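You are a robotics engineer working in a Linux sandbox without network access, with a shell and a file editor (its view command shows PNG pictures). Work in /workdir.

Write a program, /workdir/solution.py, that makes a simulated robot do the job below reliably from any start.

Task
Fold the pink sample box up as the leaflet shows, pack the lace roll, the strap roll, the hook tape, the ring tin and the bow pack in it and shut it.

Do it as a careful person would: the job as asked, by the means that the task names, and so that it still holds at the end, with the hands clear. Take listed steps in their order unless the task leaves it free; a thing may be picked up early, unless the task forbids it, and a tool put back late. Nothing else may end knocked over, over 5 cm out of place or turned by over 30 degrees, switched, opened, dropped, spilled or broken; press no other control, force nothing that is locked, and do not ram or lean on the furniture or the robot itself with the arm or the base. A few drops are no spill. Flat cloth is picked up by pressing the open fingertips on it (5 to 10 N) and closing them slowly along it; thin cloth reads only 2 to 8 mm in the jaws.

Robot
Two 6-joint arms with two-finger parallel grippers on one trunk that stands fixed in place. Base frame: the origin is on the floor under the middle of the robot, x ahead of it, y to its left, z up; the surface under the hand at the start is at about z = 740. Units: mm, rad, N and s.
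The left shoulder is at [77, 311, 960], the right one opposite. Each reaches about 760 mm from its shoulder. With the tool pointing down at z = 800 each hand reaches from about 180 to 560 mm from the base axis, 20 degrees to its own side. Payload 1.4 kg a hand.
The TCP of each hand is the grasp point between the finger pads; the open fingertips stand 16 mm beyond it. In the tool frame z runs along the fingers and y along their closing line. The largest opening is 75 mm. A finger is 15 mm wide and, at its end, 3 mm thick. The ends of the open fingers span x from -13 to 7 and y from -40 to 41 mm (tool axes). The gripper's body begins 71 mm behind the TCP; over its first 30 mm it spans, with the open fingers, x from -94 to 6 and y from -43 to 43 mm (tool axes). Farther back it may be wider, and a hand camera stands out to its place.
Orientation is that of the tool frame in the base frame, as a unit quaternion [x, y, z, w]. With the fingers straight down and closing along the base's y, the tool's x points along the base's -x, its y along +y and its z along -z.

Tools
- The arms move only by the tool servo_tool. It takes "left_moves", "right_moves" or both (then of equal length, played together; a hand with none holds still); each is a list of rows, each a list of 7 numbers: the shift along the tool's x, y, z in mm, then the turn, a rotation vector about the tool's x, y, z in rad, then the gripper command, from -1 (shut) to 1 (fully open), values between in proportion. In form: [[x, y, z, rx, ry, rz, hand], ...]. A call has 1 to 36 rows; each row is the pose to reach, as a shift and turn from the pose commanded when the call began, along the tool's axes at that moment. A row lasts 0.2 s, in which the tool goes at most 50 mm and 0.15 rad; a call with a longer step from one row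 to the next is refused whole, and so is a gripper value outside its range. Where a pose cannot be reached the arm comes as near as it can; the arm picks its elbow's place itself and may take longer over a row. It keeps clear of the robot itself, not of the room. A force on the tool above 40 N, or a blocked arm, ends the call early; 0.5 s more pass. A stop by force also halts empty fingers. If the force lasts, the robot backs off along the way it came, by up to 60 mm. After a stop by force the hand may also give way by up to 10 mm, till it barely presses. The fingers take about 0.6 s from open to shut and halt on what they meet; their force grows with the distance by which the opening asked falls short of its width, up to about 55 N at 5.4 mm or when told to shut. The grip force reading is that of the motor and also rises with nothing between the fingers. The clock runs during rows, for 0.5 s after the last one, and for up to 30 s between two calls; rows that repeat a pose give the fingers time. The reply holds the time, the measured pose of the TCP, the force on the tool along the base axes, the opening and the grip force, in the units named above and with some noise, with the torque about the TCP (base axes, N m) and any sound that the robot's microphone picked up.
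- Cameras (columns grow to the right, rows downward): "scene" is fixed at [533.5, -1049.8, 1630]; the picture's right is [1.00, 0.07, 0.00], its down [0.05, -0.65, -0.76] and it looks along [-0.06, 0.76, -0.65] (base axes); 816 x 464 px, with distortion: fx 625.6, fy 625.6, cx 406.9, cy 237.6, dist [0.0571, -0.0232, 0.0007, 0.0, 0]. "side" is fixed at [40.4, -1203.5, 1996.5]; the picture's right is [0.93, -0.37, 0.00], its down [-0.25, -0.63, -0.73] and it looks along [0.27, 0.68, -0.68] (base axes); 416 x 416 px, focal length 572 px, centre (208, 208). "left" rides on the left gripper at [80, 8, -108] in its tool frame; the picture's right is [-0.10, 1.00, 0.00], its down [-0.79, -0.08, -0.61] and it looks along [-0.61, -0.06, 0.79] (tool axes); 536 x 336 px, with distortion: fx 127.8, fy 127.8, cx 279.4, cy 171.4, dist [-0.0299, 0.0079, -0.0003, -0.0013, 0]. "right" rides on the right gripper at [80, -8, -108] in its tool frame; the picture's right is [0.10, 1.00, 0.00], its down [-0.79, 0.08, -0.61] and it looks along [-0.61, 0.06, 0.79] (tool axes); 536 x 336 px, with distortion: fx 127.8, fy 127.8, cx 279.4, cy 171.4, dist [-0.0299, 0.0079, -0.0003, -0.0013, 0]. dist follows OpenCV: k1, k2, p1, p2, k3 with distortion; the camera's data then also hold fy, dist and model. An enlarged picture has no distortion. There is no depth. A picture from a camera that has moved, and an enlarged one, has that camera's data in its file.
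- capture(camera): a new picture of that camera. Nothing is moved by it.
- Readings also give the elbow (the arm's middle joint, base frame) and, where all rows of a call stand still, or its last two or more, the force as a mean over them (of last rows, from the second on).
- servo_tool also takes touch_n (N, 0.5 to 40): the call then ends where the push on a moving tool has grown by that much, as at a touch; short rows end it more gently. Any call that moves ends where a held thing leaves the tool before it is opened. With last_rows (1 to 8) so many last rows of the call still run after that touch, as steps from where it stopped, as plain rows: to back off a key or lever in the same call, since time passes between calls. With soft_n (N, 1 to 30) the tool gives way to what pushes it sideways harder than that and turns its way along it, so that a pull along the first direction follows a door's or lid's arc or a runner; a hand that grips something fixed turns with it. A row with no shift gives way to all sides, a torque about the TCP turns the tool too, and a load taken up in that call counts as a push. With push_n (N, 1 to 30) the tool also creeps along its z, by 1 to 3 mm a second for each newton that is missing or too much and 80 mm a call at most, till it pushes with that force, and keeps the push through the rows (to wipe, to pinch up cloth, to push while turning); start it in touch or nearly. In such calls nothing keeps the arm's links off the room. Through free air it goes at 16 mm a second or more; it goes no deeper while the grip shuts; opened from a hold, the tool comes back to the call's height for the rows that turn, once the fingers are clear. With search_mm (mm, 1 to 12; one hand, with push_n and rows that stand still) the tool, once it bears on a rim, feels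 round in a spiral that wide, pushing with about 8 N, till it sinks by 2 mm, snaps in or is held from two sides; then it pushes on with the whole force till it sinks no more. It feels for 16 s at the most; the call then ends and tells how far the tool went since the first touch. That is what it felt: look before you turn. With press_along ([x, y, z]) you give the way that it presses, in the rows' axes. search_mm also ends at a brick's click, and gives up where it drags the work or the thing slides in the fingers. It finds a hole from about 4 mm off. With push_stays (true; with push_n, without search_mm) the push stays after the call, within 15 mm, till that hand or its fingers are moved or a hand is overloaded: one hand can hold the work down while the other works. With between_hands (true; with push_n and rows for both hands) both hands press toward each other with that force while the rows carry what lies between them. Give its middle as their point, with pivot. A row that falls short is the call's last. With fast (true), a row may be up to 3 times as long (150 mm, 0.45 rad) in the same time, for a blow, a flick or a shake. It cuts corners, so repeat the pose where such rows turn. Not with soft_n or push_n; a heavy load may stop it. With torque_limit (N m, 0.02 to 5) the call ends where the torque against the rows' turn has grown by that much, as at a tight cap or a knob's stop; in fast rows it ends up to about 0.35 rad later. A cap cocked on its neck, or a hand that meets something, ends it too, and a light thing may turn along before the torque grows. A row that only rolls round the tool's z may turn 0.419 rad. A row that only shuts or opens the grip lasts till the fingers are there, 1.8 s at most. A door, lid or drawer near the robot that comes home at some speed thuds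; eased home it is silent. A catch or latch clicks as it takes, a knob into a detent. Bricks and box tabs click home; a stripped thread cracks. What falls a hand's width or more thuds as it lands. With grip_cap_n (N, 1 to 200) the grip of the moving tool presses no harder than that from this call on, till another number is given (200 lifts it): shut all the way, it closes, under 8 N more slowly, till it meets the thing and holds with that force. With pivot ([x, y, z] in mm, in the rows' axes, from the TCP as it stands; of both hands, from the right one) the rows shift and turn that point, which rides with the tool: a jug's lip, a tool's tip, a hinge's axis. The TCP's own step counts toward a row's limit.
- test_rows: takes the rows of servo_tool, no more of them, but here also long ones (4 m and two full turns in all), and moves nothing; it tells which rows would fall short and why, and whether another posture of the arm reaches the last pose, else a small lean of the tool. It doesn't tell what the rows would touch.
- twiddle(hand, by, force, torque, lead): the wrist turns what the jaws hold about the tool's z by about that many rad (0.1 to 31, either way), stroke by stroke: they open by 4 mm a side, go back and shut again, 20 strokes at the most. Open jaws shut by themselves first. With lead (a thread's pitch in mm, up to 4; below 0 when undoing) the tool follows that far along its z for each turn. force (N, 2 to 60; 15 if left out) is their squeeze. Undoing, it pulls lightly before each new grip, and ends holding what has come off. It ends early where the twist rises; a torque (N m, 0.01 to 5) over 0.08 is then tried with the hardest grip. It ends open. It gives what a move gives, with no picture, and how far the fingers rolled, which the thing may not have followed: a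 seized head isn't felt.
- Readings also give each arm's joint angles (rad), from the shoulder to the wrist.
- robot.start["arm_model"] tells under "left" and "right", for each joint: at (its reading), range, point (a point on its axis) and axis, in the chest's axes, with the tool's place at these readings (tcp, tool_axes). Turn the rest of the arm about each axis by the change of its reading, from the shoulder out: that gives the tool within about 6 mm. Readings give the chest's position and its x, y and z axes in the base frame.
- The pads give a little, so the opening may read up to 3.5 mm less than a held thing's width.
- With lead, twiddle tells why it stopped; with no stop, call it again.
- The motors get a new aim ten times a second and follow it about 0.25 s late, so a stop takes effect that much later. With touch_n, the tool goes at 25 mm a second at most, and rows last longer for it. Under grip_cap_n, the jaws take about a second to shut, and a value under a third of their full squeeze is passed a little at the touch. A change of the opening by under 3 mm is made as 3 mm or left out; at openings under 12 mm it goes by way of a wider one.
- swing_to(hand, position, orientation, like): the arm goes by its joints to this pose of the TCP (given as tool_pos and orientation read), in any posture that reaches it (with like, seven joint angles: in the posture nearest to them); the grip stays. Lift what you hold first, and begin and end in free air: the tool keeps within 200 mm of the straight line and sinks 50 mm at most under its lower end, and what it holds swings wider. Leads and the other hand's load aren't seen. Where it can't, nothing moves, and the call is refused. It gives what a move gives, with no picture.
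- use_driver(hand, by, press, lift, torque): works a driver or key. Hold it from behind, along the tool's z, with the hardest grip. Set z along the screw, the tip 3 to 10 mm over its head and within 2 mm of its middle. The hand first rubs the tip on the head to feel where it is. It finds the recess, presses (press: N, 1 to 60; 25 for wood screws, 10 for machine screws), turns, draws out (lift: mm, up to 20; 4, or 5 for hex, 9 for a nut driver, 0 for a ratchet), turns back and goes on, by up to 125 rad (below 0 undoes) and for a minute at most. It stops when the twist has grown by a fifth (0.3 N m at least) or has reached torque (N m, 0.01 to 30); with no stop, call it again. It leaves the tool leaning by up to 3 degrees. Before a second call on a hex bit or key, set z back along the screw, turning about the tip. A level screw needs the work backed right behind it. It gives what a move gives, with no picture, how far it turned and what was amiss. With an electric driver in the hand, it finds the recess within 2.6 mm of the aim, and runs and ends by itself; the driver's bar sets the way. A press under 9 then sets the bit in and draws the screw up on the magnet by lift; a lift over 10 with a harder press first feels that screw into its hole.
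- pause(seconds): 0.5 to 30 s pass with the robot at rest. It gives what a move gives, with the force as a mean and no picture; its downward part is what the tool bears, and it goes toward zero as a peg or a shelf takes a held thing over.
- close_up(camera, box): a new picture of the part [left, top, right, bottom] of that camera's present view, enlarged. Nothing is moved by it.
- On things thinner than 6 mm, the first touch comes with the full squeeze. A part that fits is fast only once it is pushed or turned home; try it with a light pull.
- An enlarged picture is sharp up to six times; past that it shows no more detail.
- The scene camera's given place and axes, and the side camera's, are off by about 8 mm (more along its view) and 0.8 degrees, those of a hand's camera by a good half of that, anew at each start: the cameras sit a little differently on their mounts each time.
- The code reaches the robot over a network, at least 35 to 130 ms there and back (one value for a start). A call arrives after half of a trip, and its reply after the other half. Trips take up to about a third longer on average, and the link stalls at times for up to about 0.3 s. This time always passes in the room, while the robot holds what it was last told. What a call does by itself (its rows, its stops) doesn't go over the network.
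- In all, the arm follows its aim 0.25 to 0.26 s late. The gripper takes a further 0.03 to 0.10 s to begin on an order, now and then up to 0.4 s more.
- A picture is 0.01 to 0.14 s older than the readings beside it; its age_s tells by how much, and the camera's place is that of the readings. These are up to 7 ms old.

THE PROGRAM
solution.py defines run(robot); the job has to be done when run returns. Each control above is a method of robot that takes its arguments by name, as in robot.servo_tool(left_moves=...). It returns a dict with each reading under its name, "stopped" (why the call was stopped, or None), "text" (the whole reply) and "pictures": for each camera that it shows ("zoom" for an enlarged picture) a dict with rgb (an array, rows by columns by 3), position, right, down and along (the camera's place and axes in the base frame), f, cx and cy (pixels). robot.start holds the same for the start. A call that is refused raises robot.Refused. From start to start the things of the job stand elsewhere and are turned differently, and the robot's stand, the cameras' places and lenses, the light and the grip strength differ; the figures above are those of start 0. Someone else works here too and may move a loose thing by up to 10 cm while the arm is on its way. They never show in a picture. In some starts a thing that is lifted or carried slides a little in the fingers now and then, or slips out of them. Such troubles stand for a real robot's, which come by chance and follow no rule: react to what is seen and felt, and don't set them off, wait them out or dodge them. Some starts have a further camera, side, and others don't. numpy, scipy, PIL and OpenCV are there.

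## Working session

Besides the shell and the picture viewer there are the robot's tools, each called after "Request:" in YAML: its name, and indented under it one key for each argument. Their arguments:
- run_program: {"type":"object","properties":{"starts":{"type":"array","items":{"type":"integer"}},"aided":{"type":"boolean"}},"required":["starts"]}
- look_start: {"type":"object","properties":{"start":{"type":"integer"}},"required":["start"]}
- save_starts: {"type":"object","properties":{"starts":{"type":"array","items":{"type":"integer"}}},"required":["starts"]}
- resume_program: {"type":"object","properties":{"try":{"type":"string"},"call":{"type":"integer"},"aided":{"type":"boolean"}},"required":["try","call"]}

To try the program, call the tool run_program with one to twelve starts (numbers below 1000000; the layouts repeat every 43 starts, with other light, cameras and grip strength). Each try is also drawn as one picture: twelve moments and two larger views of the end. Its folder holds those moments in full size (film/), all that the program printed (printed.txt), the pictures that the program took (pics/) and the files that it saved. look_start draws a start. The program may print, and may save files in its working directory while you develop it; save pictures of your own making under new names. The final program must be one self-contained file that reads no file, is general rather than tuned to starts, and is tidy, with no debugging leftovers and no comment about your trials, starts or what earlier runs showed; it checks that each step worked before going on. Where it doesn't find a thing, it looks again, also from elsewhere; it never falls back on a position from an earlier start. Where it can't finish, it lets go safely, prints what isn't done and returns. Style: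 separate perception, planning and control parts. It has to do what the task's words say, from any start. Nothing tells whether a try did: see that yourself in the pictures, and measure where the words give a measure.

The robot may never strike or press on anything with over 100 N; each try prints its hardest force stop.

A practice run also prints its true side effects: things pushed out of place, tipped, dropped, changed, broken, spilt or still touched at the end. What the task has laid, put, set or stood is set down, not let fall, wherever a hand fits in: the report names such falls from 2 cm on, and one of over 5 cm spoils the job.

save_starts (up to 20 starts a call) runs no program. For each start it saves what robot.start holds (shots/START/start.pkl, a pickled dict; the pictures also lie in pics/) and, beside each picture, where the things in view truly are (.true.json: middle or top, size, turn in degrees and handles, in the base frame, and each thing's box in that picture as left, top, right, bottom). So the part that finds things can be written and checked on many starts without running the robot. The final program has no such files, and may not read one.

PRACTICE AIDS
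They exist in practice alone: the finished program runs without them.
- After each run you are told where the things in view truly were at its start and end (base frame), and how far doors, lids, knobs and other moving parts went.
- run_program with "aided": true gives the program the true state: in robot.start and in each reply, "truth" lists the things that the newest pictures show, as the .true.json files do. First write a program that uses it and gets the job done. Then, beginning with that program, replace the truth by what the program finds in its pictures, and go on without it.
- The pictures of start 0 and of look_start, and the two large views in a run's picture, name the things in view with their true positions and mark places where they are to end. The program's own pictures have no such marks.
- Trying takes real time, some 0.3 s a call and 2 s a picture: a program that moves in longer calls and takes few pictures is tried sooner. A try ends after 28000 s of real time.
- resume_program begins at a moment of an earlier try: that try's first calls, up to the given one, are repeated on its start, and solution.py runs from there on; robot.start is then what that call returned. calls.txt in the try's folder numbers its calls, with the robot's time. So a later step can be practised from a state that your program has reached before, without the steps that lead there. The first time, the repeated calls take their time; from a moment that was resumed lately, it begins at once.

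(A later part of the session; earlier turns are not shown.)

```bash
cd /workdir; cat n/g_job.py
```

```text
# ---------------------------------------------------------------------------
# The job
# ---------------------------------------------------------------------------

SIDES = "left", "right"


class Step:
    """A part of the folding: what it needs of the hands, what they do, and the folds that it should leave."""

    def __init__(self, what, need, act, result, lack, slack=0, bearable=2.3, on_table=False, mishaps=()):
        self.what, self.need, self.act, self.result = what, need, act, result
        self.outcomes = [result, *mishaps]
        self.lack, self.slack = lack, slack         # by how many degrees it is not done; how many will do at a pinch
        self.bearable, self.on_table = bearable, on_table


def short_of(angle, *names):
    return lambda carton: angle - sum(carton.folds[name] for name in names)


class Job:
    def __init__(self, robot):
        self.rig = Rig(robot)
        self.arms, self.eyes = self.rig.arms, Eyes(self.rig)
        self.room = self.eyes.room
        self.planner = Planner(self.room, self.arms)
        self.skills = Skills(self.rig, self.eyes, self.planner)
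        self.doing = "finding the blank and the things"

    @property
    def carton(self):
        return self.eyes.carton

    # -- looking around --

    def overviews(self):
        """Ever longer lists of scans, by both hands and from more and more lookouts."""
        scans = []
        for arm in self.arms:
            self.skills.park(arm)
        for tools in zip(*map(lookouts, self.arms)):
            for arm, tool in zip(self.arms, tools):
                self.skills.go(arm, tool)
                scans.append(self.eyes.scan(arm))
            yield scans

    def survey(self):
        """Find the blank and the room, calibrate both arms on the blank, and find the things."""
        eyes, skills = self.eyes, self.skills
        for scans in self.overviews():
            for scan in scans[-2:]:
                eyes.sight_blank(scan[0].balance())
            views = [view for scan in scans for view in scan[1:]]
            if len(scans) > 2 and self.carton and eyes.find_room(views):
                break
        else:
            raise Trouble("the blank, the table or the leaflet is not in sight")
        for arm in self.arms:
            skills.park(self.rig.other(arm))
            seen = 0
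            for tool in self.planner.sighting_poses(eyes.cameras[arm], self.carton, 11):
                skills.go(arm, tool)
                seen += eyes.sight_blank(eyes.shoot(arm, edge_points(self.carton)))
            if seen < 6:
                raise Trouble("the %s hand's camera does not make out the blank" % arm.side)
        eyes.find_room(views)
        if not eyes.find_things(views):
            self.take_stock()
        for thing in self.room.things:
            if thing.place is None:
                raise Trouble("the %s is not in sight" % thing.name)

    def take_stock(self):
        """Find the box and the loose things anew. A thing that stays hidden is taken to be where it was seen last."""
        eyes, box_found = self.eyes, False
        for thing in self.room.loose_things:
            thing.seen = False
        for scans in self.overviews():
            box_found = any([eyes.track(scan[0], 9) for scan in scans[-2:]]) or box_found
            views = [view for scan in scans for view in scan[1:]]
            if (eyes.find_things(views, 125) or len(scans) > 4 and eyes.find_things(views)) and box_found:
                return
        if not box_found:
            raise Trouble("the box is not in sight")

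    def recover(self, outcomes=()):
        """Let go, and find out how things stand; the folds may be as in one of some outcomes."""
        self.skills.let_go()
        if any(outcomes):
            self.eyes.expect(self.eyes.outcomes[:-1] + outcomes, 6)
            for arm in self.arms:
                with contextlib.suppress(Trouble):
                    self.skills.inspect(arm, [name for outcome in outcomes for name in outcome])
        self.take_stock()

    # -- making room --

    def put_aside(self, thing, sweep):
        for _ in range(3):
            cost, pick, put = self.planner.grasps(self.carton, thing, free_spots(self.planner, thing, sweep))
            if cost >= UNFIT:
                break
            try:
                return self.skills.transfer(pick, put)
            except Trouble:
                self.recover()
        raise Trouble("the %s cannot be put aside" % thing.name)

    def standing_walls(self):
        return [name for name in ("left side", "right side", "front wall") if self.carton.folds[name] > 60]

    def move_box(self, place):
        """Draw the box to a place, in as many goes as the arms' reach asks for."""
        for _ in range(4):
            if displacement(self.carton.place, place) < 14:
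                return
            plans = []
            for share in (1, 0.6, 0.3):
                sweep = self.planner.sweep(self.carton, between(self.carton.place, place, share))[::3]
                need = Clasp.need(self.arms, self.standing_walls(), sweep) if self.standing_walls() else \
                    Need(self.carton, Hold.options(self.arms, [(0, y) for y in (0, 50, 100)], 12, places=[sweep[-1].place]))
                cost, move, _ = self.planner.meet(need)
                plans.append((cost + 3 * (1 - share), move))
            cost, move = min(plans, key=lambda plan: plan[0])
            if cost >= UNFIT:
                raise Trouble("the box cannot be moved")
            (self.skills.draw if self.standing_walls() else self.skills.drag)(move)

    def arrange(self, steps, fussy):
        """The move and the helper for the first of these steps, after moving the box and the things if need be."""
        step, planner = steps[0], self.planner
        needs = [step.need(self.carton)]
        cost, move, helper = planner.meet(needs[0])
        if cost > step.bearable - fussy or planner.overhang(self.carton.place, step.on_table) > 0:
            carton = self.carton
            for done, later in zip(steps, steps[1:]):
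                carton = carton.folded(done.result)
                if later.lack(carton) > 0:
                    needs.append(later.need(carton))
            place, things = planner.best_place(self.carton, needs, step.on_table, bool(self.standing_walls()))
            if place is not None:
                for thing in things:
                    self.put_aside(thing, planner.sweep(self.carton, place))
                self.move_box(place)
                cost, move, helper = planner.meet(step.need(self.carton))
        if cost >= UNFIT:
            raise Trouble("the hands cannot get at it")
        return [move] if helper is None else [move, helper]

    # -- folding --

    def perform(self, steps):
        """Do steps in their order, each until it is seen to be done."""
        for index, step in enumerate(steps):
            self.doing = step.what
            for attempt in range(6):
                if step.lack(self.carton) <= step.slack * min(1, attempt / 3):
                    break
                try:
                    step.act(*self.arrange(steps[index:], 0.5 * min(attempt, 2)))
                except Trouble as trouble:
                    print("%s: %s; trying again" % (step.what, trouble))
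                    self.recover(step.outcomes)
            if step.lack(self.carton) > step.slack:
                raise Trouble("it does not stay as it should")

    def easiest_first(self, chains):
        """Chains of steps whose order is free, joined into one."""
        return sum(sorted(chains, key=lambda chain: self.planner.meet(chain[0].need(self.carton))[0]), [])

    def raising(self, name, enough, peak, result):
        panels = Straddle(None, name, 1, 0, 0).panels
        return Step("bending up the " + name, lambda carton: Straddle.need(self.arms, carton, name),
                    lambda grip: self.skills.raise_panel(grip, enough, peak),
                    {name: result}, short_of(enough, *panels), 3)

    def standing(self, name, wanted):
        return [self.raising(name, 55, 128, 70),
                Step("creasing the " + name, lambda carton: Overfold.need(self.arms, carton, name),
                     lambda grip: self.skills.crease(grip, wanted), {name: wanted}, short_of(wanted - 2, name), 5)]

    def side_steps(self):
        return self.easiest_first([self.standing(side + " side", 88) for side in SIDES])

    def front_steps(self):
        ears = [[Step("folding in the " + name, functools.partial(Roll.need, self.arms, name=name), self.skills.fold_ear,
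                      {name: 88}, short_of(enough, name), 6)]
                for end, enough in (("front", 76), ("back", 84)) for name in ("left %s ear" % end, "right %s ear" % end)]
        front = "front wall", "wall top", "inner wall"
        return self.easiest_first(ears) + [
            self.raising("wall top", 20, 100, 25),
            Step("locking the front wall", functools.partial(RollOver.need, self.arms), self.skills.lock_front,
                 dict(zip(front, (90, 84, 96))), short_of(255, *front), bearable=2.8,
                 mishaps=[dict(zip(front, folds)) for folds in ((0, 40, 0), (14, 58, 0), (32, 58, 0), (50, 58, 0), (55, 60, 45))])]

    def wing_steps(self):
        flap = "lid flap"
        return self.easiest_first([self.standing(side + " lid wing", 89) for side in SIDES]) + [
            self.raising(flap, 56, peak_for(58), 60),
            Step("easing the lid flap", lambda carton: Clasp.need(self.arms, [flap], [carton, carton.folded({flap: 26})]),
                 self.skills.bend_back, {}, lambda carton: carton.folds[flap] - 67, 8, bearable=4)]

    def lid_steps(self):
        lid = "back wall", "lid"
        return [Step("lifting the lid", functools.partial(WingLift.need, self.arms), self.skills.crease_lid,
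                     {"back wall": 15, "lid": 3}, short_of(12, *lid), 3, on_table=True),
                Step("standing the back wall up", functools.partial(LidPush.need, self.arms, shutting=False), self.skills.stand_lid,
                     {"back wall": 45, "lid": 7}, short_of(36, "back wall"), 8, on_table=True, mishaps=LidPush.RESTS),
                Step("shutting the lid", functools.partial(LidPush.need, self.arms, shutting=True), self.skills.shut_lid,
                     {"back wall": 90, "lid": 90}, short_of(175, *lid), 3, on_table=True,
                     mishaps=[{"back wall": 90, "lid": 75}] + LidPush.RESTS)]

    # -- packing --

    def pack(self, thing, bearable):
        """Put a thing into the box, if that costs no more than this; if need be, first where the other hand gets at it."""
        self.doing, planner = "packing the " + thing.name, self.planner
        for _ in range(5):
            if thing.packed:
                return
            cost, pick, put = planner.grasps(self.carton, thing, slots(self.carton, thing, self.room.things))
            if cost > bearable:
                spots = free_spots(planner, thing, [self.carton] * 2, roles(self.arms, self.carton, -Y)[0])
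                cost, pick, put = planner.grasps(self.carton, thing, spots)
                if cost > bearable + 1.5 or length(put.place[:3, 3] - thing.place[:3, 3]) < 70:
                    return
            try:
                self.skills.transfer(pick, put)
                thing.packed = lies_inside(self.carton, thing)
            except Trouble as trouble:
                print("%s: %s; trying again" % (self.doing, trouble))
                self.recover()

    def make_way(self):
        """Draw the box aside for one of the things that are left."""
        for thing in self.room.loose_things:
            place = self.planner.place_beside(self.carton, thing)
            if place is not None:
                try:
                    return self.move_box(place)
                except Trouble:
                    self.recover()

    def pack_all(self):
        for bearable in (2.6, 3.2, 4.5, 4.5, 4.5, 8):
            for thing in sorted(self.room.things, key=lambda thing: thing.is_round):        # a block needs more choice of places
                self.pack(thing, bearable)
            if 4 < bearable < 8:
                self.make_way()
        if self.room.loose_things:
            self.doing = "packing the " + " and the ".join(thing.name for thing in self.room.loose_things)
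            raise Trouble("the hands cannot get it into the box")

    def run(self):
        self.survey()
        self.fold_and_pack()

    def fold_and_pack(self):
        for steps in (self.side_steps, self.front_steps, self.wing_steps):
            self.perform(steps())
        lift, stand, shut = self.lid_steps()
        self.perform([lift, stand])
        self.pack_all()
        self.perform([shut])
        for arm in self.arms:
            self.skills.park(arm)


def run(robot):
    job = Job(robot)
    try:
        job.run()
        print("The box is folded, packed and shut.")
    except (Trouble, robot.Refused) as trouble:
        job.skills.let_go()
        print("Not done: %s and what comes after it (%s)." % (job.doing, trouble))
```

```bash
cd /workdir; sed -n 118,165p n/e_moves.py; cat n/e_plan.py
```

```text
class Hold:
    """Fingertips pressed on a panel that lies on the table: both if the hand stands level, else shut."""

    def __init__(self, arm, spot, turn, lean, press, tilt=0, places=()):
        self.arm, self.spot, self.turn, self.lean, self.tilt, self.press = arm, spot, turn, lean, tilt, press
        self.width, self.places = 0 if tilt else 60, places
        self.dislike = np.hypot(lean, tilt) / 60 + 0.2 * bool(tilt)

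    def aim(self, carton, height=0, pressing=False):
        axes = carton.place[:3, :3] @ frame(-Z, x=heading(self.turn * DEG)) @ rot([self.tilt * DEG, self.lean * DEG, 0])
        tip = np.array([5 * np.clip(-10 * axes[2, 0], -1, 1), -3 * np.sign(axes[2, 1]) * bool(self.tilt), 16])
        return aim_tip(axes, apply(carton.place, [*self.spot, CARD + height]), self.width, -Z * self.press * pressing, tip)

    def stages(self, carton):
        flat = [name for name in ("base", "front wall", "wall top", "inner wall", "back wall", "lid") if abs(carton.folds[name]) < 10]
        return [Stage(self.aim(state, 0, True), state, flat, margin=self.press / 2)
                for state in [carton] + [carton.placed(place) for place in self.places]]

    @classmethod
    def options(cls, arms, spots, press, tilts=(0,), places=()):
        return [cls(arm, spot, turn, lean, press, tilt, places) for arm in arms for spot in spots for turn in range(0, 360, 30)
                for lean in (-24, -12, 0, 12, 24) for tilt in tilts]


def roles(arms, carton, direction):
    """The arm on the side to which this direction of the box points, and the other one."""
    return arms[::-1] if (carton.place[:3, :3] @ direction)[1] < 0 else arms


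class Roll:
    """An ear taken from above between the fingers and turned about its crease."""

    def __init__(self, arm, name, side, lean, first):
        self.arm, self.name, self.side, self.lean, self.first = arm, name, side, lean, first
        self.last = 154 if "back" in name else 143
        self.dislike = abs(lean) / 50 + (first / 40 if first < 30 else 0)

    def aim(self, carton, angle, height=0, ask=None):
        panel = PANELS[self.name]
        T = carton.folded({self.name: angle, panel.parent: 88 if angle > 30 else 94}).frame(self.name)
        up = X * np.sign(panel.edge[0])
        axes = frame(-up, x=panel.out * self.side) @ rot(self.lean * DEG * Y)
        point = panel.crease + up * 125 + panel.out * (34 + 6 * self.side)
        return aim_tip(T[:3, :3] @ axes, apply(T, point) + Z * height, ask)

    def stages(self, carton):
        touch = (self.name, PANELS[self.name].parent)


# ---------------------------------------------------------------------------
# Planning: the choice among hand poses, and ways between them
# ---------------------------------------------------------------------------

MAX_LEAD = 135          # how far a command may lie beyond the tool before the arm counts as blocked
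UNFIT = 10              # a cost from which on a move is not made


def trunk_gap(balls):
    """Distance of a hand from the trunk and the plate that carries the shoulders."""
    hand = balls[..., :len(GUARD_BALLS) + 2, :]
    return np.min(length(np.maximum(np.abs(hand[..., :3] - [30, 0, 620]) - [120, 420, 305], 0)) - hand[..., 3], -1)


def mutual_gap(first, second):
    """The least distance from each set of balls in `first` (..., ball, 4) to the set `second`."""
    a, b = first[..., :3], second[:, :3]
    squares = np.sum(a * a, -1)[..., None] + np.sum(b * b, -1) - 2 * a @ b.T
    return np.min(np.min(np.sqrt(np.maximum(squares, 0)) - second[:, 3], -1) - first[..., 3], -1)


def shortfall(value, enough, least):
    """0 from `enough` up, 1 at `least`, and steeply more below that."""
    lack = np.maximum(0.0, (enough - value) / (enough - least))
    return lack ** 2 + 10 * lack * (lack > 1)


def arms_flaw(first, second):
    return 2 * shortfall(mutual_gap(first, second), 50, 12)


class Stage:
    """An aim, the box as it is at that moment, and the panels that the fingers may touch."""

    def __init__(self, aim, carton, touching=(), width=None, margin=0):
        self.aim, self.carton, self.touching, self.margin = aim, carton, touching, margin
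        self.width = aim.width if width is None else width


class Sketch:
    """Stages as arrays, with how near each brings the hand to the card."""

    def __init__(self, stages):
        self.tools, self.tips, self.forces = (np.array([getattr(s.aim, key) for s in stages]) for key in ("tool", "tip", "force"))
        self.frames = np.array([stage.carton.frames for stage in stages])
        self.hands = hand_balls([stage.width for stage in stages])
        balls = np.concatenate([carry(self.tools[:, None], self.hands[..., :3]), self.hands[..., 3:]], -1)
        gaps = card_gaps(self.frames, balls) - np.array([stage.margin for stage in stages])[:, None, None]
        fingers = len(FINGER_BALLS)
        touched = np.array([[name in stage.touching for name in NAMES] for stage in stages])
        self.card = np.maximum(shortfall(gaps[..., fingers:].min((1, 2)), 20, 2),
                               shortfall((gaps[..., :fingers].min(2) + 1000 * touched).min(1), 8, 1))


class Need:
    """The variants of a move for one hand, and perhaps of a helping move for the other, in one state of the box."""

    def __init__(self, carton, moves, helpers=()):
        self.place = carton.place
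        self.moves, self.helpers = (self.sketched(group, carton) for group in (moves, helpers))

    @staticmethod
    def sketched(moves, carton):
        groups = {arm: list(group) for arm, group in itertools.groupby(moves, lambda move: move.arm)}
        return {arm: (group, Sketch([stage for move in group for stage in move.stages(carton)])) for arm, group in groups.items()}


def parking(arm):
    return pose(frame([0.25, 0, -1], x=-X), [250, 420 * arm.sign, 970])


def lookouts(arm):
    """Poses from which the hand's camera overlooks the table."""
    return [pose(frame([lean, 0, -1], x=-X), [x, y * arm.sign, z])
            for x, y, z, lean in ((300, 230, 1030, 0.1), (390, 270, 1020, 0.6), (390, 150, 990, 0.3), (370, 420, 1000, 0.4))]


class Planner:
    FLAWS = "reach", "lead", "card", "table", "support", "furniture", "things", "trunk", "arms"

    def __init__(self, room, arms):
        self.room, self.arms = room, arms

    def other(self, arm):
        return self.arms[arm is self.arms[0]]

    @staticmethod
    def envelope(arm):
        """The arm's guard envelope where it is, and where it is commanded to be."""
        return arm.kin.balls(np.array([arm.q, arm.wanted]), GUARD_BALLS).reshape(-1, 4)

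    def flaws(self, arm, sketch, other=None, spare=(), motion=np.eye(4)):
        """For each stage (moved along with the box) a row of its FLAWS, and the arm's guard envelope there."""
        room, fingers, links = self.room, len(FINGER_BALLS), len(LINK_BALLS)
        tools, forces = motion @ sketch.tools, sketch.forces @ motion[:3, :3].T
        rest, margin = arm.joints(tools)
        flaws, guards = np.zeros((len(tools), len(self.FLAWS))), np.zeros((len(tools), 2 * (len(GUARD_BALLS) + links), 4))
        flaws[:, 0] = shortfall(margin, 0.3, 0.02)
        some = margin > -0.02
        if some.any():
            tools, forces, tips, rest = tools[some], forces[some], sketch.tips[some], rest[some]
            ordered = arm.pushing(rest, tips, forces)[0]
            lead = length(arm.kin.forward(ordered)[:, :3, 3] - arm.kin.forward(rest)[:, :3, 3])
            balls = arm.kin.balls(arm.kin.solve(tools)[0], sketch.hands[some])
            envelopes = [arm.kin.balls(q, GUARD_BALLS) for q in (rest, ordered)]
            guards[some] = np.concatenate(envelopes, 1)
            flaws[some, 1:] = np.stack([
                1.5 * shortfall(-lead, -70, -MAX_LEAD) + shortfall(arm.kin.margin(ordered), 0.1, 0.01) * (lead > 1),
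                sketch.card[some] + shortfall(card_gaps(motion @ sketch.frames[some], balls[:, -links:]).min((1, 2)), 20, 2),
                shortfall(np.min(balls[:, fingers:, 2] - balls[:, fingers:, 3], 1) - room.height, 25, 6),
                shortfall(carry(tools, tips)[:, 0] - room.near_edge, 25, 8) * (forces[:, 2] < -8),
                shortfall(np.minimum(room.leaflet_gaps(balls), room.shelf_gaps(balls)).min(1), 30, 8),
                shortfall(room.thing_gaps(balls, spare).min(1), 12, 2),
                shortfall(np.minimum(*map(trunk_gap, envelopes)), 45, 15),
                0 * lead if other is None else arms_flaw(guards[some], other)], 1)
        return flaws, guards

    def rate(self, arm, moves, sketch, *more):
        """(cost, move, guard envelope, flaws) for the variants of a move, cheapest first."""
        flaws, guards = self.flaws(arm, sketch, *more)
        worst = flaws.reshape(len(moves), -1, len(self.FLAWS)).max(1)
        return sorted(((move.dislike + row.sum(), move, swept, row)
                       for move, row, swept in zip(moves, worst, guards.reshape(len(moves), -1, 4))), key=lambda entry: entry[0])

    def alone(self, need, spare=(), motion=np.eye(4)):
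        """The variants of a move for one hand, rated with the other one parked."""
        rated = []
        for arm, group in need.moves.items():
            idle = self.other(arm)
            rated += self.rate(arm, *group, idle.kin.balls(idle.joints(parking(idle))[0], GUARD_BALLS), spare, motion)
        return sorted(rated, key=lambda entry: entry[0])

    def meet(self, need, spare=(), place=None):
        """The least cost at which a need is met (with the box at another place), and the move and helper for it."""
        motion = np.eye(4) if place is None else place @ inverse(need.place)
        if not need.helpers:
            return *self.alone(need, spare, motion)[0][:2], None
        best = UNFIT, None, None
        for arm, group in need.moves.items():
            moves = [entry for entry in self.rate(arm, *group, None, spare, motion) if entry[0] < best[0]]
            if moves:
                helpers = self.rate(self.other(arm), *need.helpers[self.other(arm)], None, spare, motion)[:200]
                costs, guards = (np.array([entry[k] for entry in helpers]) for k in (0, 2))
                for cost, move, swept, _ in moves:
                    count = np.searchsorted(costs, best[0] - cost)
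                    totals = cost + costs[:count] + arms_flaw(guards[:count], swept)
                    if count and totals.min() < best[0]:
                        best = totals.min(), move, helpers[totals.argmin()][1]
        return best

    def picks(self, carton, thing):
        """The cheapest grasp of each kind for picking a thing up, with its cost."""
        picks, hands = {}, itertools.product(self.arms, Grasp.LEANS)
        for cost, grasp, _, _ in self.alone(Grasp.need(hands, carton, thing, thing.place, (24, 14)), [thing]):
            picks.setdefault(grasp.kind, (cost, grasp))
        return picks

    def grasps(self, carton, thing, places):
        """The least cost of taking a thing to one of some places (each with its dislike), and the two grasps for it."""
        picks, best = self.picks(carton, thing), (UNFIT, None, None)
        least = min(cost for cost, _ in picks.values())
        hands = [hand for hand in itertools.product(self.arms, Grasp.LEANS)
                 if any(cost < least + 4 and kind[:2] == hand for kind, (cost, _) in picks.items())]
        for place, dislike in sorted(places, key=lambda entry: entry[1]):
            if least + dislike < best[0]:
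                for cost, grasp, _, _ in self.alone(Grasp.need(hands, carton, thing, place, (9,)), [thing]):
                    if dislike + cost + picks[grasp.kind][0] < best[0]:
                        best = dislike + cost + picks[grasp.kind][0], picks[grasp.kind][1], grasp
        return best

    # -- where to work on the box --

    def sweep(self, carton, place):
        """The box on its way to a place."""
        return [carton.placed(between(carton.place, place, share)) for share in np.linspace(0, 1, 7)]

    def berth(self, centres, radius, sweep):
        """How much room things at these places have to spare beside the box, on its way and at its end."""
        balls = np.c_[centres[:, :2], np.full(len(centres), self.room.height + 10), np.full(len(centres), radius)]
        gaps = card_gaps(np.array([carton.frames for carton in sweep]), balls).min(1)
        return np.minimum(gaps[1:].min(0) - 14, gaps[-1] - 40)

    def in_the_way(self, sweep):
        return [thing for thing in self.room.loose_things if self.berth(thing.place[None, :3, 3], thing.radius, sweep)[0] < 0]

    def overhang(self, place, on_table):
        """By how much the box is too near the table's edge: with its base, if all that has to lie on it, else with its middle."""
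        return self.room.near_edge - (Carton(place).corners("base")[:, 0].min() if on_table else place[0, 3] - 55)

    def passable(self, sweep, on_table):
        """Whether the box stays clear of the leaflet on its way, and ends well on the table."""
        gaps = self.room.leaflet_gaps(np.array([np.c_[edge_points(step), np.zeros(len(EDGES))] for step in sweep])).min(1)
        return gaps[-1] >= 20 and gaps.min() >= min(15, gaps[0] - 1) and self.overhang(sweep[-1].place, on_table) <= -15

    def place_beside(self, carton, thing):
        """A place near by where the box is less in the way of picking up a thing, if there is one."""
        def cost(place):
            return min(cost for cost, _ in self.picks(carton.placed(place), thing).values())

        best = cost(carton.place) - 1, None
        for distance, angle in itertools.product((55, 110), np.arange(8) * np.pi / 4):
            sweep = self.sweep(carton, shifted(carton.place, distance * heading(angle)))
            if self.passable(sweep, True) and not self.in_the_way(sweep):
                best = min(best, (cost(sweep[-1].place) + distance / 100, sweep[-1].place), key=lambda entry: entry[0])
        return best[1]

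    def best_place(self, carton, needs, on_table, may_turn):
        """Where the first need is met and, as far as can be, the later ones; the things that are in the way there."""
        x, y, yaw = *carton.place[:2, 3], yaw_of(carton.place)
        side = 1 if np.cos(yaw) < 0 else -1
        yaws = (90 + side * (90 + np.arange(-40, 41, 10))) * DEG if may_turn else [yaw]
        places = [level(x, side * y, self.room.height, yaw) for x in range(350, 531, 20) for y in (0, 40, 80, 130) for yaw in yaws]
        candidates = []
        for place in [carton.place] + places:
            sweep = self.sweep(carton, place)
            effort = 0 if place is carton.place else 0.8 + length(place[:2, 3] - [x, y]) / 300 + abs(wrapped(yaw_of(place) - yaw)) / 2
            if self.passable(sweep, on_table) if effort else self.overhang(place, on_table) <= 0:
                things = self.in_the_way(sweep)
                candidates.append((effort + 0.4 * len(things), place, things))
        best = np.inf, None, None
        for cost, place, things in sorted(candidates, key=lambda candidate: candidate[0]):
            for index, need in enumerate(needs):
                if cost < best[0]:
                    more = self.meet(need, things, place)[0]
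                    cost += 0.6 * min(more, 3.5) if index else 1.5 * more if more < UNFIT else np.inf
            if cost < best[0]:
                best = cost, place, things
        return best[1:]

    # -- ways through the air --

    def raised(self, arm, tool, height):
        """Joints within reach that have the fingertips about this high over the table, or higher."""
        lift = max(0, self.room.height + height - apply(tool, TIP)[2])
        return arm.kin.within(arm.joints(shifted(tool, Z * lift))[0], 0.03)

    def ways(self, arm, start, goal, height):
        """Joint waypoints from over one pose to over another, each way with its dislike."""
        first, last = self.raised(arm, start, height), self.raised(arm, goal, height)
        yield 0, [first, last]
        middle = arm.pose_at((first + last) / 2)
        aside = cross(Z, unit(goal[:3, 3] - start[:3, 3] + 1e-3 * Y))
        for shift in (90, -90, 170, -170):
            yield abs(shift) / 600, [first, self.raised(arm, shifted(middle, aside * shift), height), last]
        yield 0.2, [first, np.r_[first[:5], last[5]], last]
        yield 0.3, [first, np.r_[last[:5], first[5]], last]
        yield 0.5, [first] + [np.r_[q[0], -0.1, 1.3, 1.2, np.pi / 2, q[5]] for q in (first, last)] + [last]

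    def route(self, arm, aim, carton, load=None):
        """The best way to over an aim, clear of the box, the room and the other arm. A load is carried low."""
        best, least, other = None, np.inf, self.envelope(self.other(arm))
        rim = None if load is None else apply(inverse(arm.aim.tool), load.corners())
        for height in (85, 130, 200, 270) if load is None else (25, 50, 70, 130, 180, 225):
            for cost, way in self.ways(arm, arm.aim.tool, aim.tool, height):
                cost += height / (500 if load is None else 150)
                if cost > least:
                    continue
                tools = arm.pose_at(np.vstack([np.linspace(a, b, 3 + int(25 * np.abs(b - a).max())) for a, b in zip(way, way[1:])]))
                stages = [Stage(Aim(tool), carton, width=aim.width if load is None else arm.width) for tool in tools]
                cost += self.flaws(arm, Sketch(stages), other, [load])[0].max(0)[1:].sum()
                low = carry(tools, TIP)[:, 2].min() - self.room.height
                if load is None:
                    cost += shortfall(low, 70, 45)
                else:
                    balls = np.pad(carry(tools[:, None], rim), ((0, 0), (0, 0), (0, 1)))
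                    gap = min(card_gaps(carton.frames, balls).min(), self.room.thing_gaps(balls, [load]).min(),
                              self.room.leaflet_gaps(balls).min(), balls[..., 2].min() - self.room.height)
                    cost += shortfall(gap, 16, 8) + 1.5 * (balls[..., 0].mean(1).min() < self.room.near_edge + 5)
                if cost < least:
                    best, least = way, cost
        return best, least

    def viewpoints(self, camera, carton, points, heights):
        """Clear poses for a hand, and the share of some points that its camera has in view from each."""
        arm, random, tools = camera.arm, np.random.default_rng(0), []
        for _ in range(900):
            down = -Z + np.r_[random.uniform(-0.65, 0.65, 2), 0]
            point = [random.uniform(300, 560), arm.sign * random.uniform(-100, 280), self.room.height + random.uniform(*heights)]
            tools.append(aim_tip(frame(down, x=heading(random.uniform(-np.pi, np.pi))), np.array(point)).tool)
        shares = np.array([camera.put(tool).in_clear_field(points).mean() for tool in tools])
        tools, shares = np.array(tools)[shares > 0.4], shares[shares > 0.4]
        flaws = self.flaws(arm, Sketch([Stage(Aim(tool), carton, width=75) for tool in tools]), self.envelope(self.other(arm)))[0]
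        return tools[flaws.sum(1) < 0.1], shares[flaws.sum(1) < 0.1]

    def inspection_pose(self, camera, carton, names):
        """A pose, not far from the hand's present one, for a good look at some panels and the rest of the box."""
        arm, points = camera.arm, edge_points(carton)
        wanted = points[np.isin(EDGES[:, 0], [index for index, name in enumerate(NAMES) if any(hangs_on(name, n) for n in names)])]
        tools, shares = self.viewpoints(camera, carton, np.vstack([points[::6], np.resize(wanted, (50, 3))]), (85, 170))
        costs = [length(camera.put(tool).camera[:3, 3] - wanted.mean(0)) / 200 + length(arm.joints(tool)[0] - arm.q) / 3 for tool in tools]
        return tools[np.argmin(costs - 5 * shares)] if len(tools) else arm.aim.tool

    def sighting_poses(self, camera, blank, count):
        """Varied poses from which a hand's camera sees much of the blank's outline, the highest first."""
        arm, tools = camera.arm, self.viewpoints(camera, blank, edge_points(blank), (75, 150))[0]
        joints, chosen = arm.joints(tools)[0], [int(tools[:, 2, 3].argmax())]
        apart = length((joints[:, None] - joints) * [1.5, 1.5, 1.5, 1, 1, 0.4])
        while len(chosen) < count:
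            chosen.append(int(apart[chosen].min(0).argmax()))
        order = [chosen.pop(0)]
        while chosen:
            order.append(chosen.pop(int(apart[order[-1], chosen].argmin())))
        return tools[order]
```

```bash
cd /workdir; grep -n "^class \|^def \|    def " n/c_see.py; sed -n '/^class Fit/,/^class Eyes/p' n/c_see.py | head -150
```

```text
12:def gripper_parts(width):
21:class Camera:
24:    def __init__(self, picture, arm):
31:    def put(self, tool):
35:    def project(self, points):
40:    def rays(self, pixels):
44:    def in_clear_field(self, points):
50:    def box_around(self, points):
60:class View(Camera):
63:    def __init__(self, picture, arm, room):
72:    def renew(self):
83:    def balance(self):
89:    def without(self, things):
98:    def cover(self, corners, margin):
106:    def cover_balls(self, balls):
111:    def sample(self, image, pixels):
118:    def from_above(self, image, points):
123:def plane_grid(xs, ys, height):
127:def match(scores, template):
133:def disc(radius):
137:def with_rim(shape, width):
146:def cut_edges():
162:def crease_edges():
179:def hangs_on(name, crease):
186:def edge_points(carton, edges=EDGES):
190:def cast_rays(carton, origin, rays):
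205:class EdgeMatches:
210:    def __init__(self, view, carton, pivot, reach):
225:        def across(steps):
253:    def assign(self, change, spread):
260:class Fit:
265:    def __init__(self, view, prior, doubt, pivot, rounds=(WIDE, MIDDLE, NEAR), start=None):
273:    def carton(self):
278:    def refine(self, rounds=(NEAR, FINE)):
300:    def tried_at(self, index, angles):
307:    def searched(self):
323:    def stray_pixels(self):
335:    def good(self):
339:    def clean(self):
343:def likely_places(view, carton, height, turns):
368:def likeness(view, thing, grid):
383:def silhouette(thing, place, eye, cell):
394:def find_thing(view, thing, xs, ys, floor):
416:def find_rim(views, grid):
437:def find_table(views, room):
451:def find_leaflet(views, room, middle):
477:class Calibration:
483:    def __init__(self, arms, height):
488:    def add(self, fit):
508:    def set(self, values):
513:    def misses(self, values, places):
527:    def solve(self):
531:        def residuals(x):
540:    def blank(self):
549:class Eyes:
550:    def __init__(self, rig):
558:    def shoot(self, arm, points=None, box=None):
573:    def scan(self, arm):
579:    def sight_blank(self, view):
595:    def expect(self, outcomes, spread):
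601:    def doubt_folds(self):
606:    def believe(self, carton):
613:    def track(self, view, drift):
618:        def best_fit(place, drift):
636:    def spot(self, view, thing, reach=None):
650:    def find_room(self, views):
655:    def find_things(self, views, reach=None):
class Fit:
    """The carton fitted to a view. `doubt` holds the prior's spreads: turn about `pivot`, shift, folds."""

    WIDE, MIDDLE, NEAR, FINE = (16, 12, 9), (8, 6, 4), (4, 3, 2), (2, 1.5, 1.2)       # rounds of search, in pixels

    def __init__(self, view, prior, doubt, pivot, rounds=(WIDE, MIDDLE, NEAR), start=None):
        self.view, self.prior, self.doubt, self.pivot = view, prior, doubt, pivot
        self.x = np.zeros(len(doubt)) if start is None else start
        self.covariance, self.support, self.misfit = np.diag(doubt ** 2), np.zeros(len(NAMES)), np.zeros(len(NAMES))
        self.share, self.stray, self.score = 0.0, 1.0, -np.inf
        self.refine(rounds)

    @property
    def carton(self):
        turn = rot(self.x[:3])
        move = pose(turn, self.pivot - turn @ self.pivot + self.x[3:6])
        return Carton(move @ self.prior.place, {name: self.prior.folds[name] + d for name, d in zip(NAMES, self.x[6:])})

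    def refine(self, rounds=(NEAR, FINE)):
        """The folds' prior has long tails, for any panel may have been knocked."""
        for spreads in rounds:
            matches = EdgeMatches(self.view, self.carton, self.pivot + self.x[3:6], int(2 * spreads[0]) + 2)
            if matches.count < 8:
                return self
            change, firmness = np.zeros(len(self.x)), self.doubt ** -2
            for spread in np.repeat(spreads, 2):
                sure, offsets = matches.assign(change, spread)
                weighted = matches.slopes.T * sure / (1.5 + 0.5 * spread) ** 2
                firmness[6:] = 5 / (4 * self.doubt ** 2 + (self.x + change) ** 2)[6:]
                self.covariance = np.linalg.inv(weighted @ matches.slopes + np.diag(firmness))
                change = self.covariance @ (weighted @ offsets - firmness * self.x)
            self.x = self.x + change
        sure, squares = matches.assign(change, 1.5)[0] * matches.judged, (self.x / self.doubt) ** 2
        self.share = sure.sum() / matches.count / 0.85
        self.support = np.bincount(matches.panels, sure, len(NAMES))
        self.misfit = np.bincount(matches.panels, matches.judged, len(NAMES)) - self.support / 0.85
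        surprise = 0.5 * squares[:6].sum() + 2.5 * np.log1p(squares[6:] / 4).sum()
        self.score = sure.sum() - 0.3 * matches.count - 0.1 * self.stray_pixels() - surprise
        return self

    def tried_at(self, index, angles):
        """The best fit that comes of trying one fold at other angles."""
        starts = np.tile(self.x, (len(angles), 1))
        starts[:, 6 + index] = angles - self.prior.folds[NAMES[index]]
        trials = [Fit(self.view, self.prior, self.doubt, self.pivot, (self.MIDDLE, self.NEAR), start) for start in starts]
        return max(max(trials, key=lambda fit: fit.score).refine(), self, key=lambda fit: fit.score + 0.5 * (fit is self))

    def searched(self):
        """The best fit that comes of trying the doubtful folds near by, and the ill-fitting ones everywhere."""
        best, bent = self, np.abs(list(self.prior.folds.values())) > 4
        for index in np.flatnonzero(self.doubt[6:] > 3.5):
            best = best.tried_at(index, best.carton.folds[NAMES[index]] + np.array([-8, 8]))
        open_folds = TURNED_BY[:, bent].any(1) | (self.doubt[6:] > 1)
        tried = ~open_folds
        for _ in range(5):
            misfits = (best.misfit @ TURNED_BY + 40 * best.stray) * ~tried
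            index = misfits.argmax()
            if misfits[index] < 4:
                break
            tried[index] = True
            best = best.tried_at(index, np.arange(0, 115, 5 if NAMES[index] in ("back wall", "lid") else 11))
        return best

    def stray_pixels(self):
        """How many cells of a coarse grid are pink in the model but not in the picture, or pink on the table where it should be bare."""
        view, (rows, columns) = self.view, self.view.free.shape
        pixels = np.stack(np.meshgrid(np.arange(2, columns, 6), np.arange(2, rows, 6)), -1)
        rays, eye = view.rays(pixels), view.camera[:3, 3]
        pink = cast_rays(self.carton, eye, rays)[1]
        ahead = eye[0] + rays[..., 0] * (self.prior.place[2, 3] - eye[2]) / np.minimum(rays[..., 2], -1e-3)
        judged = (pink > 0) | (ahead > view.table[0]) & (ahead < view.table[1])
        self.stray = np.sum(judged & (np.abs(view.sample(view.pink, pixels) - pink) > 0.7)) / max(150, pink.sum())
        return self.stray * max(150, pink.sum())

    @property
    def good(self):
        return self.share > 0.5 and self.support.sum() > 18 and self.stray < 0.2

    @property
    def clean(self):
        return self.good and self.share > 0.78 and self.stray < 0.08


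def likely_places(view, carton, height, turns):
    """Places at which the carton's outline, as it shows from this view, covers the pink in the picture."""
    cell, middle = 6, apply(carton.place, [0, 60, 0])
    around = np.arange(-55, 56) * cell
    rays = plane_grid(middle[0] + around, middle[1] + around, height) - view.camera[:3, 3]
    template = with_rim(cast_rays(carton, view.camera[:3, 3], rays)[0] >= 0, 5)
    grid = plane_grid(np.arange(150, 760, cell), np.arange(-450, 520, cell), height)
    scores, found = np.nan_to_num(2 * view.from_above(view.pink, grid) - 1), []
    for turn in turns:
        response = match(scores, cv2.warpAffine(template, cv2.getRotationMatrix2D((55, 55), turn, 1), template.shape))
        found.append((response.max(), turn, response.argmax()))
    places = {}
    for _, turn, index in sorted(found, reverse=True):
        if len(places) < 3 and all(abs(wrapped((turn - other) * DEG)) > 15 * DEG for other in places):
            places[turn] = shifted(about(Z, middle, turn * DEG) @ carton.place, (grid.reshape(-1, 3)[index] - middle) * [1, 1, 0])
    return list(places.values())


# ---------------------------------------------------------------------------
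# Perception: the things to pack, the table and the leaflet
# ---------------------------------------------------------------------------

NEAREST_VIEW = 180      # nearer than this, the robot's own trunk hides the table


def likeness(view, thing, grid):
    """For points at the height of a thing's top: maps, from -1 to 1, of how much they look like it."""
    chroma = view.from_above(view.chroma, grid)
    if thing.name in COLOURS:
        apart = {name: length(chroma - colour) for name, colour in COLOURS.items()}
        own = apart.pop(thing.name)
        rest = np.min(list(apart.values()), 0)
        return [3 * (rest - own) / (rest + own)]
    brightness, cell = view.from_above(view.brightness, grid), grid[1, 0, 0] - grid[0, 0, 0]
    ground = np.nan_to_num(brightness, nan=np.median(view.brightness[view.free > 0]))
    for operation, size in ((cv2.MORPH_OPEN, 16), (cv2.MORPH_CLOSE, 85)):
        ground = cv2.morphologyEx(ground, operation, np.ones((int(size / cell) | 1,) * 2))
    return [np.minimum(ground - brightness - darker, 0.3 - length(chroma)) / 0.1 for darker in (0.4, 0.55, 0.7)]


def silhouette(thing, place, eye, cell):
    """A template of the thing's outline, as seen from the eye and drawn at the height of its top."""
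    half, top = int((thing.radius + 60) / cell), apply(place, Z * thing.height)
    rays = thing.corners(place) - eye
    points = (eye + rays * (top[2] - eye[2]) / rays[:, 2:] - top)[:, 1::-1] / cell + half
    shape = np.zeros((2 * half + 1,) * 2, np.uint8)
    cv2.fillConvexPoly(shape, cv2.convexHull(np.int32(16 * points)), 1, shift=4)
    core = cv2.distanceTransform(shape, cv2.DIST_L2, 3) > 9 / cell
    return with_rim(shape, int(round(6 / cell))) - core


def find_thing(view, thing, xs, ys, floor):
    """How well (up to 1) the best match within these ranges fits, and the thing's place there."""
    place, yaws = level(np.mean(xs), np.mean(ys), floor, 0), np.arange(0, 180, 10) * DEG
    eye = place[:3, 3] + Z * 1e4
    for cell, reach in ((3, min(45, xs[1] - xs[0])), (3, 8), (1, 0)):
        margin = thing.radius + 60
        grid = plane_grid(np.arange(xs[0] - margin, xs[1] + margin, cell), np.arange(ys[0] - margin, ys[1] + margin, cell),
                          floor + thing.height)
        maps = [cv2.morphologyEx(np.float32(np.nan_to_num(np.clip(scores, -1, 1))), cv2.MORPH_CLOSE, disc(7 // cell))
                for scores in likeness(view, thing, grid)]
        found, inner = [], slice(int(margin / cell), -int(margin / cell))
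        for scores, yaw in itertools.product(maps, [0] if thing.is_round else yaws):
            response = match(scores, silhouette(thing, level(*place[:3, 3], yaw), eye, cell))[inner, inner]
            found.append((response.max(), yaw, *grid[inner, inner].reshape(-1, 3)[response.argmax(), :2]))
        score, yaw, x, y = max(found)
        place, eye = level(x, y, floor, yaw), view.camera[:3, 3]
```

```bash
cd /workdir; sed -n '/^class Eyes/,$p' n/c_see.py | head -150; cat w/tks_out.txt | cut -c1-200 | head -30
```

```text
class Eyes:
    def __init__(self, rig):
        self.rig, self.room, self.carton = rig, Room(), None
        self.room.ends = min(-560, rig.arms[1].reading[1, 3] - 40), max(560, rig.arms[0].reading[1, 3] + 110)
        self.cameras = {arm: Camera(rig.robot.start["pictures"][arm.side], arm) for arm in rig.arms}
        self.calibration = Calibration(rig.arms, self.room.height)
        self.spreads = np.full(len(NAMES), 0.6)         # how uncertain each fold is
        self.outcomes = [{}]

    def shoot(self, arm, points=None, box=None):
        """A view from the hand at rest: the whole of it, or enlarged around some points or to a part."""
        camera, other = self.cameras[arm].put(arm.true()), self.rig.other(arm)
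        box = box or ([0, 0, *camera.shape[::-1]] if points is None else camera.box_around(points))
        for _ in range(3):
            before = arm.q
            picture = self.rig.call("close_up", camera=arm.side, box=box)["pictures"]["zoom"]
            if np.abs(arm.q - before).max() < 0.0015:
                break
        view = View(picture, arm, self.room)
        view.cover_balls(other.kin.balls(other.kin.solve(other.true())[0], BODY_BALLS))
        for part in gripper_parts(other.width):
            view.cover(apply(other.true(), part), 5)
        return view

    def scan(self, arm):
        """The whole view, and both halves of its clear part enlarged."""
        rows, columns = self.cameras[arm].shape
        return [self.shoot(arm)] + [self.shoot(arm, box=[int(left * columns), 0, int((left + 0.56) * columns), int(0.56 * rows)])
                                    for left in (0, 0.44)]

    def sight_blank(self, view):
        """Find the flat blank in a view and calibrate the arm on it."""
        doubt = np.r_[[3 * DEG] * 3, [15] * 3, [0.05] * len(NAMES)]
        guess = self.carton or Carton(level(430, 60, self.room.height, 0))
        fits = [Fit(view, guess, doubt, view.tool[:3, 3]).refine()] if self.carton else []
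        if not (fits and fits[0].clean):
            turns = range(-40, 41, 4) if self.carton else range(0, 360, 4)
            fits += [Fit(view, Carton(place), doubt, view.tool[:3, 3]).refine()
                     for place in likely_places(view, guess, self.room.height, turns)]
        fit = max(fits, key=lambda fit: fit.score)
        if fit.good:
            self.calibration.add(fit)
            self.carton = Carton(self.calibration.blank)
            self.room.height = self.carton.place[2, 3]
        return fit.good

    def expect(self, outcomes, spread):
        """The folds should now be about as in one of these outcomes, the likeliest first, or else as they were."""
        self.outcomes = [{name: outcome.get(name, self.carton.folds[name]) for other in outcomes for name in other}
                         for outcome in [*outcomes, {}]]
        self.spreads[[NAMES.index(name) for name in self.outcomes[0]]] = spread

    def doubt_folds(self):
        """Leave every crease that has been bent, or that hangs on one, open to a fresh measurement."""
        bent = np.abs(list(self.carton.folds.values())) > 4
        self.spreads = np.maximum(self.spreads, 4 * TURNED_BY[:, bent].any(1))

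    def believe(self, carton):
        """What is packed goes along with the box."""
        for thing in self.room.things:
            if thing.packed:
                thing.place = carton.place @ inverse(self.carton.place) @ thing.place
        self.carton = carton

    def track(self, view, drift):
        """Fit the carton to a view; it may have shifted by about `drift`. False if it is not found there."""
        view, place = view.without(self.room.things), self.carton.place
        place = level(*place[:2, 3], self.room.height, yaw_of(place))

        def best_fit(place, drift):
            doubt = np.r_[0.4 * DEG, 0.4 * DEG, drift * DEG / 3, drift, drift, 1.2, self.spreads]
            fits = [Fit(view, self.carton.folded(outcome).placed(place), doubt, place[:3, 3], rounds)
                    for outcome in self.outcomes for rounds in ((Fit.NEAR, Fit.NEAR), (Fit.WIDE, Fit.MIDDLE, Fit.NEAR))]
            return max(fits, key=lambda fit: fit.score).refine().searched()

        fit = best_fit(place, drift)
        if not fit.clean:
            places = likely_places(view, fit.carton.placed(place), self.room.height, range(-30, 31, 5))
            fit = max([fit] + [best_fit(place, 9) for place in places[:2]], key=lambda other: other.score + 8 * (other is fit))
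        self.fit = fit
        found = fit.good and self.room.has_room_for(fit.carton)
        if found:
            self.believe(fit.carton)
            touched = np.abs(list(self.carton.folds.values())) > 4
            self.spreads, self.outcomes = np.hypot(np.sqrt(np.diag(fit.covariance)[6:]), np.where(touched, 1.2, 0.3)), [{}]
        return found

    def spot(self, view, thing, reach=None):
        """How well a thing is seen, and where: within `reach` of where it was, or anywhere on the table."""
        room = self.room
        xs, ys, floor = (room.near_edge, room.near_edge + 560), (room.ends[0] + 15, room.ends[1] - 15), room.height
        if reach and thing.place is not None:
            x, y, floor = thing.place[:3, 3]
            xs, ys = (x - reach, x + reach), (y - reach, y + reach)
        view = view.without(other for other in room.things if other is not thing and other.seen)
        view.cover([(room.leaflet_foot + room.LEAFLET_LEAN * up, y, room.height + up) for y in room.leaflet_span for up in (0, 250)], 2)
        score, place = find_thing(view, thing, xs, ys, floor)
        if thing.place is not None and place[:3, 0] @ thing.place[:3, 0] < 0:
            place = place @ level(0, 0, 0, np.pi)
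        return score, place

    def find_room(self, views):
        """The table and the leaflet, from some wide views. True if both are found."""
        views = [view.renew() for view in views]
        return find_leaflet(views, self.room, self.carton.place[:3, 3]) and find_table(views, self.room)

    def find_things(self, views, reach=None):
        """Look for the things that are not seen yet: anywhere, or within reach of where they were. True if none is left."""
        for thing in sorted(self.room.things, key=lambda thing: -length(COLOURS.get(thing.name, (0, 0)))):
            if not thing.seen:
                score, place = max((self.spot(view, thing, reach) for view in views), key=lambda found: found[0])
                thing.score = score
                if score > 0.42:
                    thing.place, thing.seen = place, True
        return all(thing.seen for thing in self.room.things)
```

```bash
cd /workdir; cat w/lg.py | head -40; cat w/from_lock.py; cat w/snap.py; cat w/z5.py; cat w/mk.py
```

```text
"""lg.py run [start|all] [from] [to] : compact log"""
import sys,glob,re
run=int(sys.argv[1]); st=sys.argv[2] if len(sys.argv)>2 and sys.argv[2]!='all' else '*'
lo=int(sys.argv[3]) if len(sys.argv)>3 else 0; hi=int(sys.argv[4]) if len(sys.argv)>4 else 1e9
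for d in sorted(glob.glob('/workdir/runs/%03d_start%s'%(run,st))):
    print('#####',d.split('/')[-1]); out=''
    for l in open(d+'/log.txt'):
        head,_,t=l.rstrip().partition(' '); n=int(head.split('/')[0]); t=t.strip()
        if not lo<=n<=hi or re.match(r'blank . True|== state|room',t): continue
        if t.startswith('see'):
            m=re.match(r'see (.) (BAD)? ?(\S+) \((.*?)\) (.*?) ?\| ?(?:err \[(.*?)\] (\S+) (.*?))? ?\S+s$',t)
            if not m: out+=' ?'+t; continue
            e=[float(x) for x in (m[6] or '0 0 0').split()]; big=[w for w in (m[8] or '').split() if abs(int(w.split(':')[1]))>4]
            q=m[3].split('/')
            out+=' {%s%s%s%s%s}'%('BAD ' if m[2] else '',m[5],' E%.0f,%.0f,%s'%(e[0],e[1],m[7]) if max(map(abs,e[:2]))>4.5 or abs(float(m[7] or 0))>1.8 else '',' !'+','.join(big) if big else '',' q'+m[3] if float(q[0])<0.78 or float(q[2])>0.12 else '')
        elif t.startswith('stroke'): out+=' '+t.replace('stroke ','').replace(' None','').replace('dip ','d').replace(' sq ','s').replace(' peak ','p').replace('true ','=')+';'
        elif t.startswith('spot'): out+=' ['+re.sub(r'\s+',' ',t[5:])+']'
        elif t.startswith('NOTE') and 'heard' in t: out+=' <'+re.sub(r"NOTE|heard|[\[\]']|:",'',t).strip()[:60]+'>'
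        else:
            t=re.sub(r'name=|side=|Straddle|\.0\b','',t).replace('lean=','L').replace('along=','A').replace('turn=','T').replace('tilt=','t').replace('spot=','')
            out+='\n%d %s'%(n,re.sub(r'\s+',' ',t)[:170])
    print(out.replace(' {}','.'))
    p=open(d+'/printed.txt').read()
    if 'Traceback' in p: print(p[p.index('Traceback'):][-900:])
def main(job):
    if job.carton.folds['front wall'] < 80: job.perform(job.front_steps()[-2:])
    job.side_steps = job.front_steps = list
    if job.carton.folds['back wall'] > 8: job.wing_steps = list
    job.fold_and_pack()

def snap(tag, half=70, at=(0, -90, 30)):
    """True folds, and a picture from the scene camera."""
    rig = LOG['job'].rig
    cam = LOG.setdefault('scene', None) or rig.call('capture', camera='scene')['pictures']['scene']; LOG['scene'] = cam
    c = apply(LOG['job'].carton.place, at) - np.array(cam['position'])
    u = cam['cx'] + cam['f'] * (c @ np.array(cam['right'])) / (c @ np.array(cam['along'])); v = cam['cy'] + cam['f'] * (c @ np.array(cam['down'])) / (c @ np.array(cam['along']))
    r = rig.call('close_up', camera='scene', box=[int(u - half), int(v - half * 0.6), int(u + half), int(v + half * 0.6)])
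    t = true_carton(); P = inverse(t.place); out = []
    for a in LOG.get('watch', []):
        out += [a.side[0], apply(P @ a.true(), a.aim.tip).round() + [0, 82, 0], 'aim', (apply(P @ a.aim.tool, a.aim.tip).round() + [0, 82, 0])[1:], 'w%.0f/%.0f' % (a.width, a.squeeze)]
    old = LOG.setdefault('snapped', {}); now = {k: round(t.folds[k]) for k in NAMES}; now['box'] = (*t.place[:2, 3].round().astype(int).tolist(), round(yaw_of(t.place) / DEG))
    say(tag, *out, ' '.join('%s=%s' % (short(k), v) for k, v in now.items() if old.get(k, 0) != v)); old.update(now)
def felt(a):
    T, points, axes = a.kin.chain(a.q); J = np.cross(axes, carry(T, a.aim.tip) - points) / 1000
    tau = (a.wanted - a.q) * STIFFNESS; w = np.array([1, 1, 1, 2, 2, 2.0])
    return np.linalg.lstsq(J * w[:, None], tau * w, rcond=None)[0]
def probe(a, tag=''):
    """The tip by the readings and by the hand's camera against the true carton; the felt force; the true folds."""
    e = LOG['job'].eyes; v = e.shoot(a, edge_points(e.carton)); t = true_carton(); P = inverse(t.place)
    f = Fit(v.without(e.room.things), t, np.r_[[2 * DEG] * 3, [8] * 3, [0.3] * len(NAMES)], v.tool[:3, 3]).refine()
    show = lambda p: (p + [0, 81.6, 0])[1:].round().astype(int)
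    old = LOG.setdefault('snapped', {}); now = {k: round(t.folds[k]) for k in NAMES}; now['box'] = (*t.place[:2, 3].round().astype(int).tolist(), round(yaw_of(t.place) / DEG))
    say(tag, 'aim', show(apply(P @ a.aim.tool, a.aim.tip)), 'read', show(apply(P @ a.true(), a.aim.tip)), 'cam', show(apply(inverse(f.carton.place) @ v.tool, a.aim.tip)), 'F', (P[:3, :3] @ felt(a))[1:],
        'w%.0f/%.0f' % (a.width, a.squeeze), ' '.join('%s=%s' % (short(k), v) for k, v in now.items() if old.get(k, 0) != v)); old.update(now)
@wrap(Skills, 'shut_lid')
def _(old, self, push, tuck):
    LOG['watch'] = [push.arm, tuck.arm]; move = Rig.move
    def spy(rig, paths, **k):
        try: move(rig, paths, **k)
        finally:
            if push.arm.aim.force.any() or tuck.arm.aim.force.any() and LOG.get('began'): LOG['began'] = 1; snap('   ', 90, (0, 0, 60))
    Rig.move = spy
    try: old(self, push, tuck)
    finally: Rig.move = move
    snap('end', 90, (0, 0, 60)); self.rig.wait(20); snap('later', 90, (0, 0, 60)); raise Stop
"""mk.py [final] | [extra.py] [run:start:call] : build solution.py"""
import sys,glob,pickle,zlib,base64
parts=''.join(open(f).read() for f in sorted(glob.glob('/workdir/n/*.py')))
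if sys.argv[1:]!=['final']:
    parts+=open('/workdir/w/practice.py').read()
    for a in sys.argv[1:]:
        if ':' in a:
            r,st,n=map(int,a.split(':')); s=pickle.load(open('/workdir/runs/%03d_start%d/log.pkl'%(r,st),'rb'))['states'][n]
            parts+='RESUME.append(%r)\n'%base64.b64encode(zlib.compress(pickle.dumps(s)))
        else: parts+=open(a).read()
open('/workdir/solution.py','w').write(parts)
```

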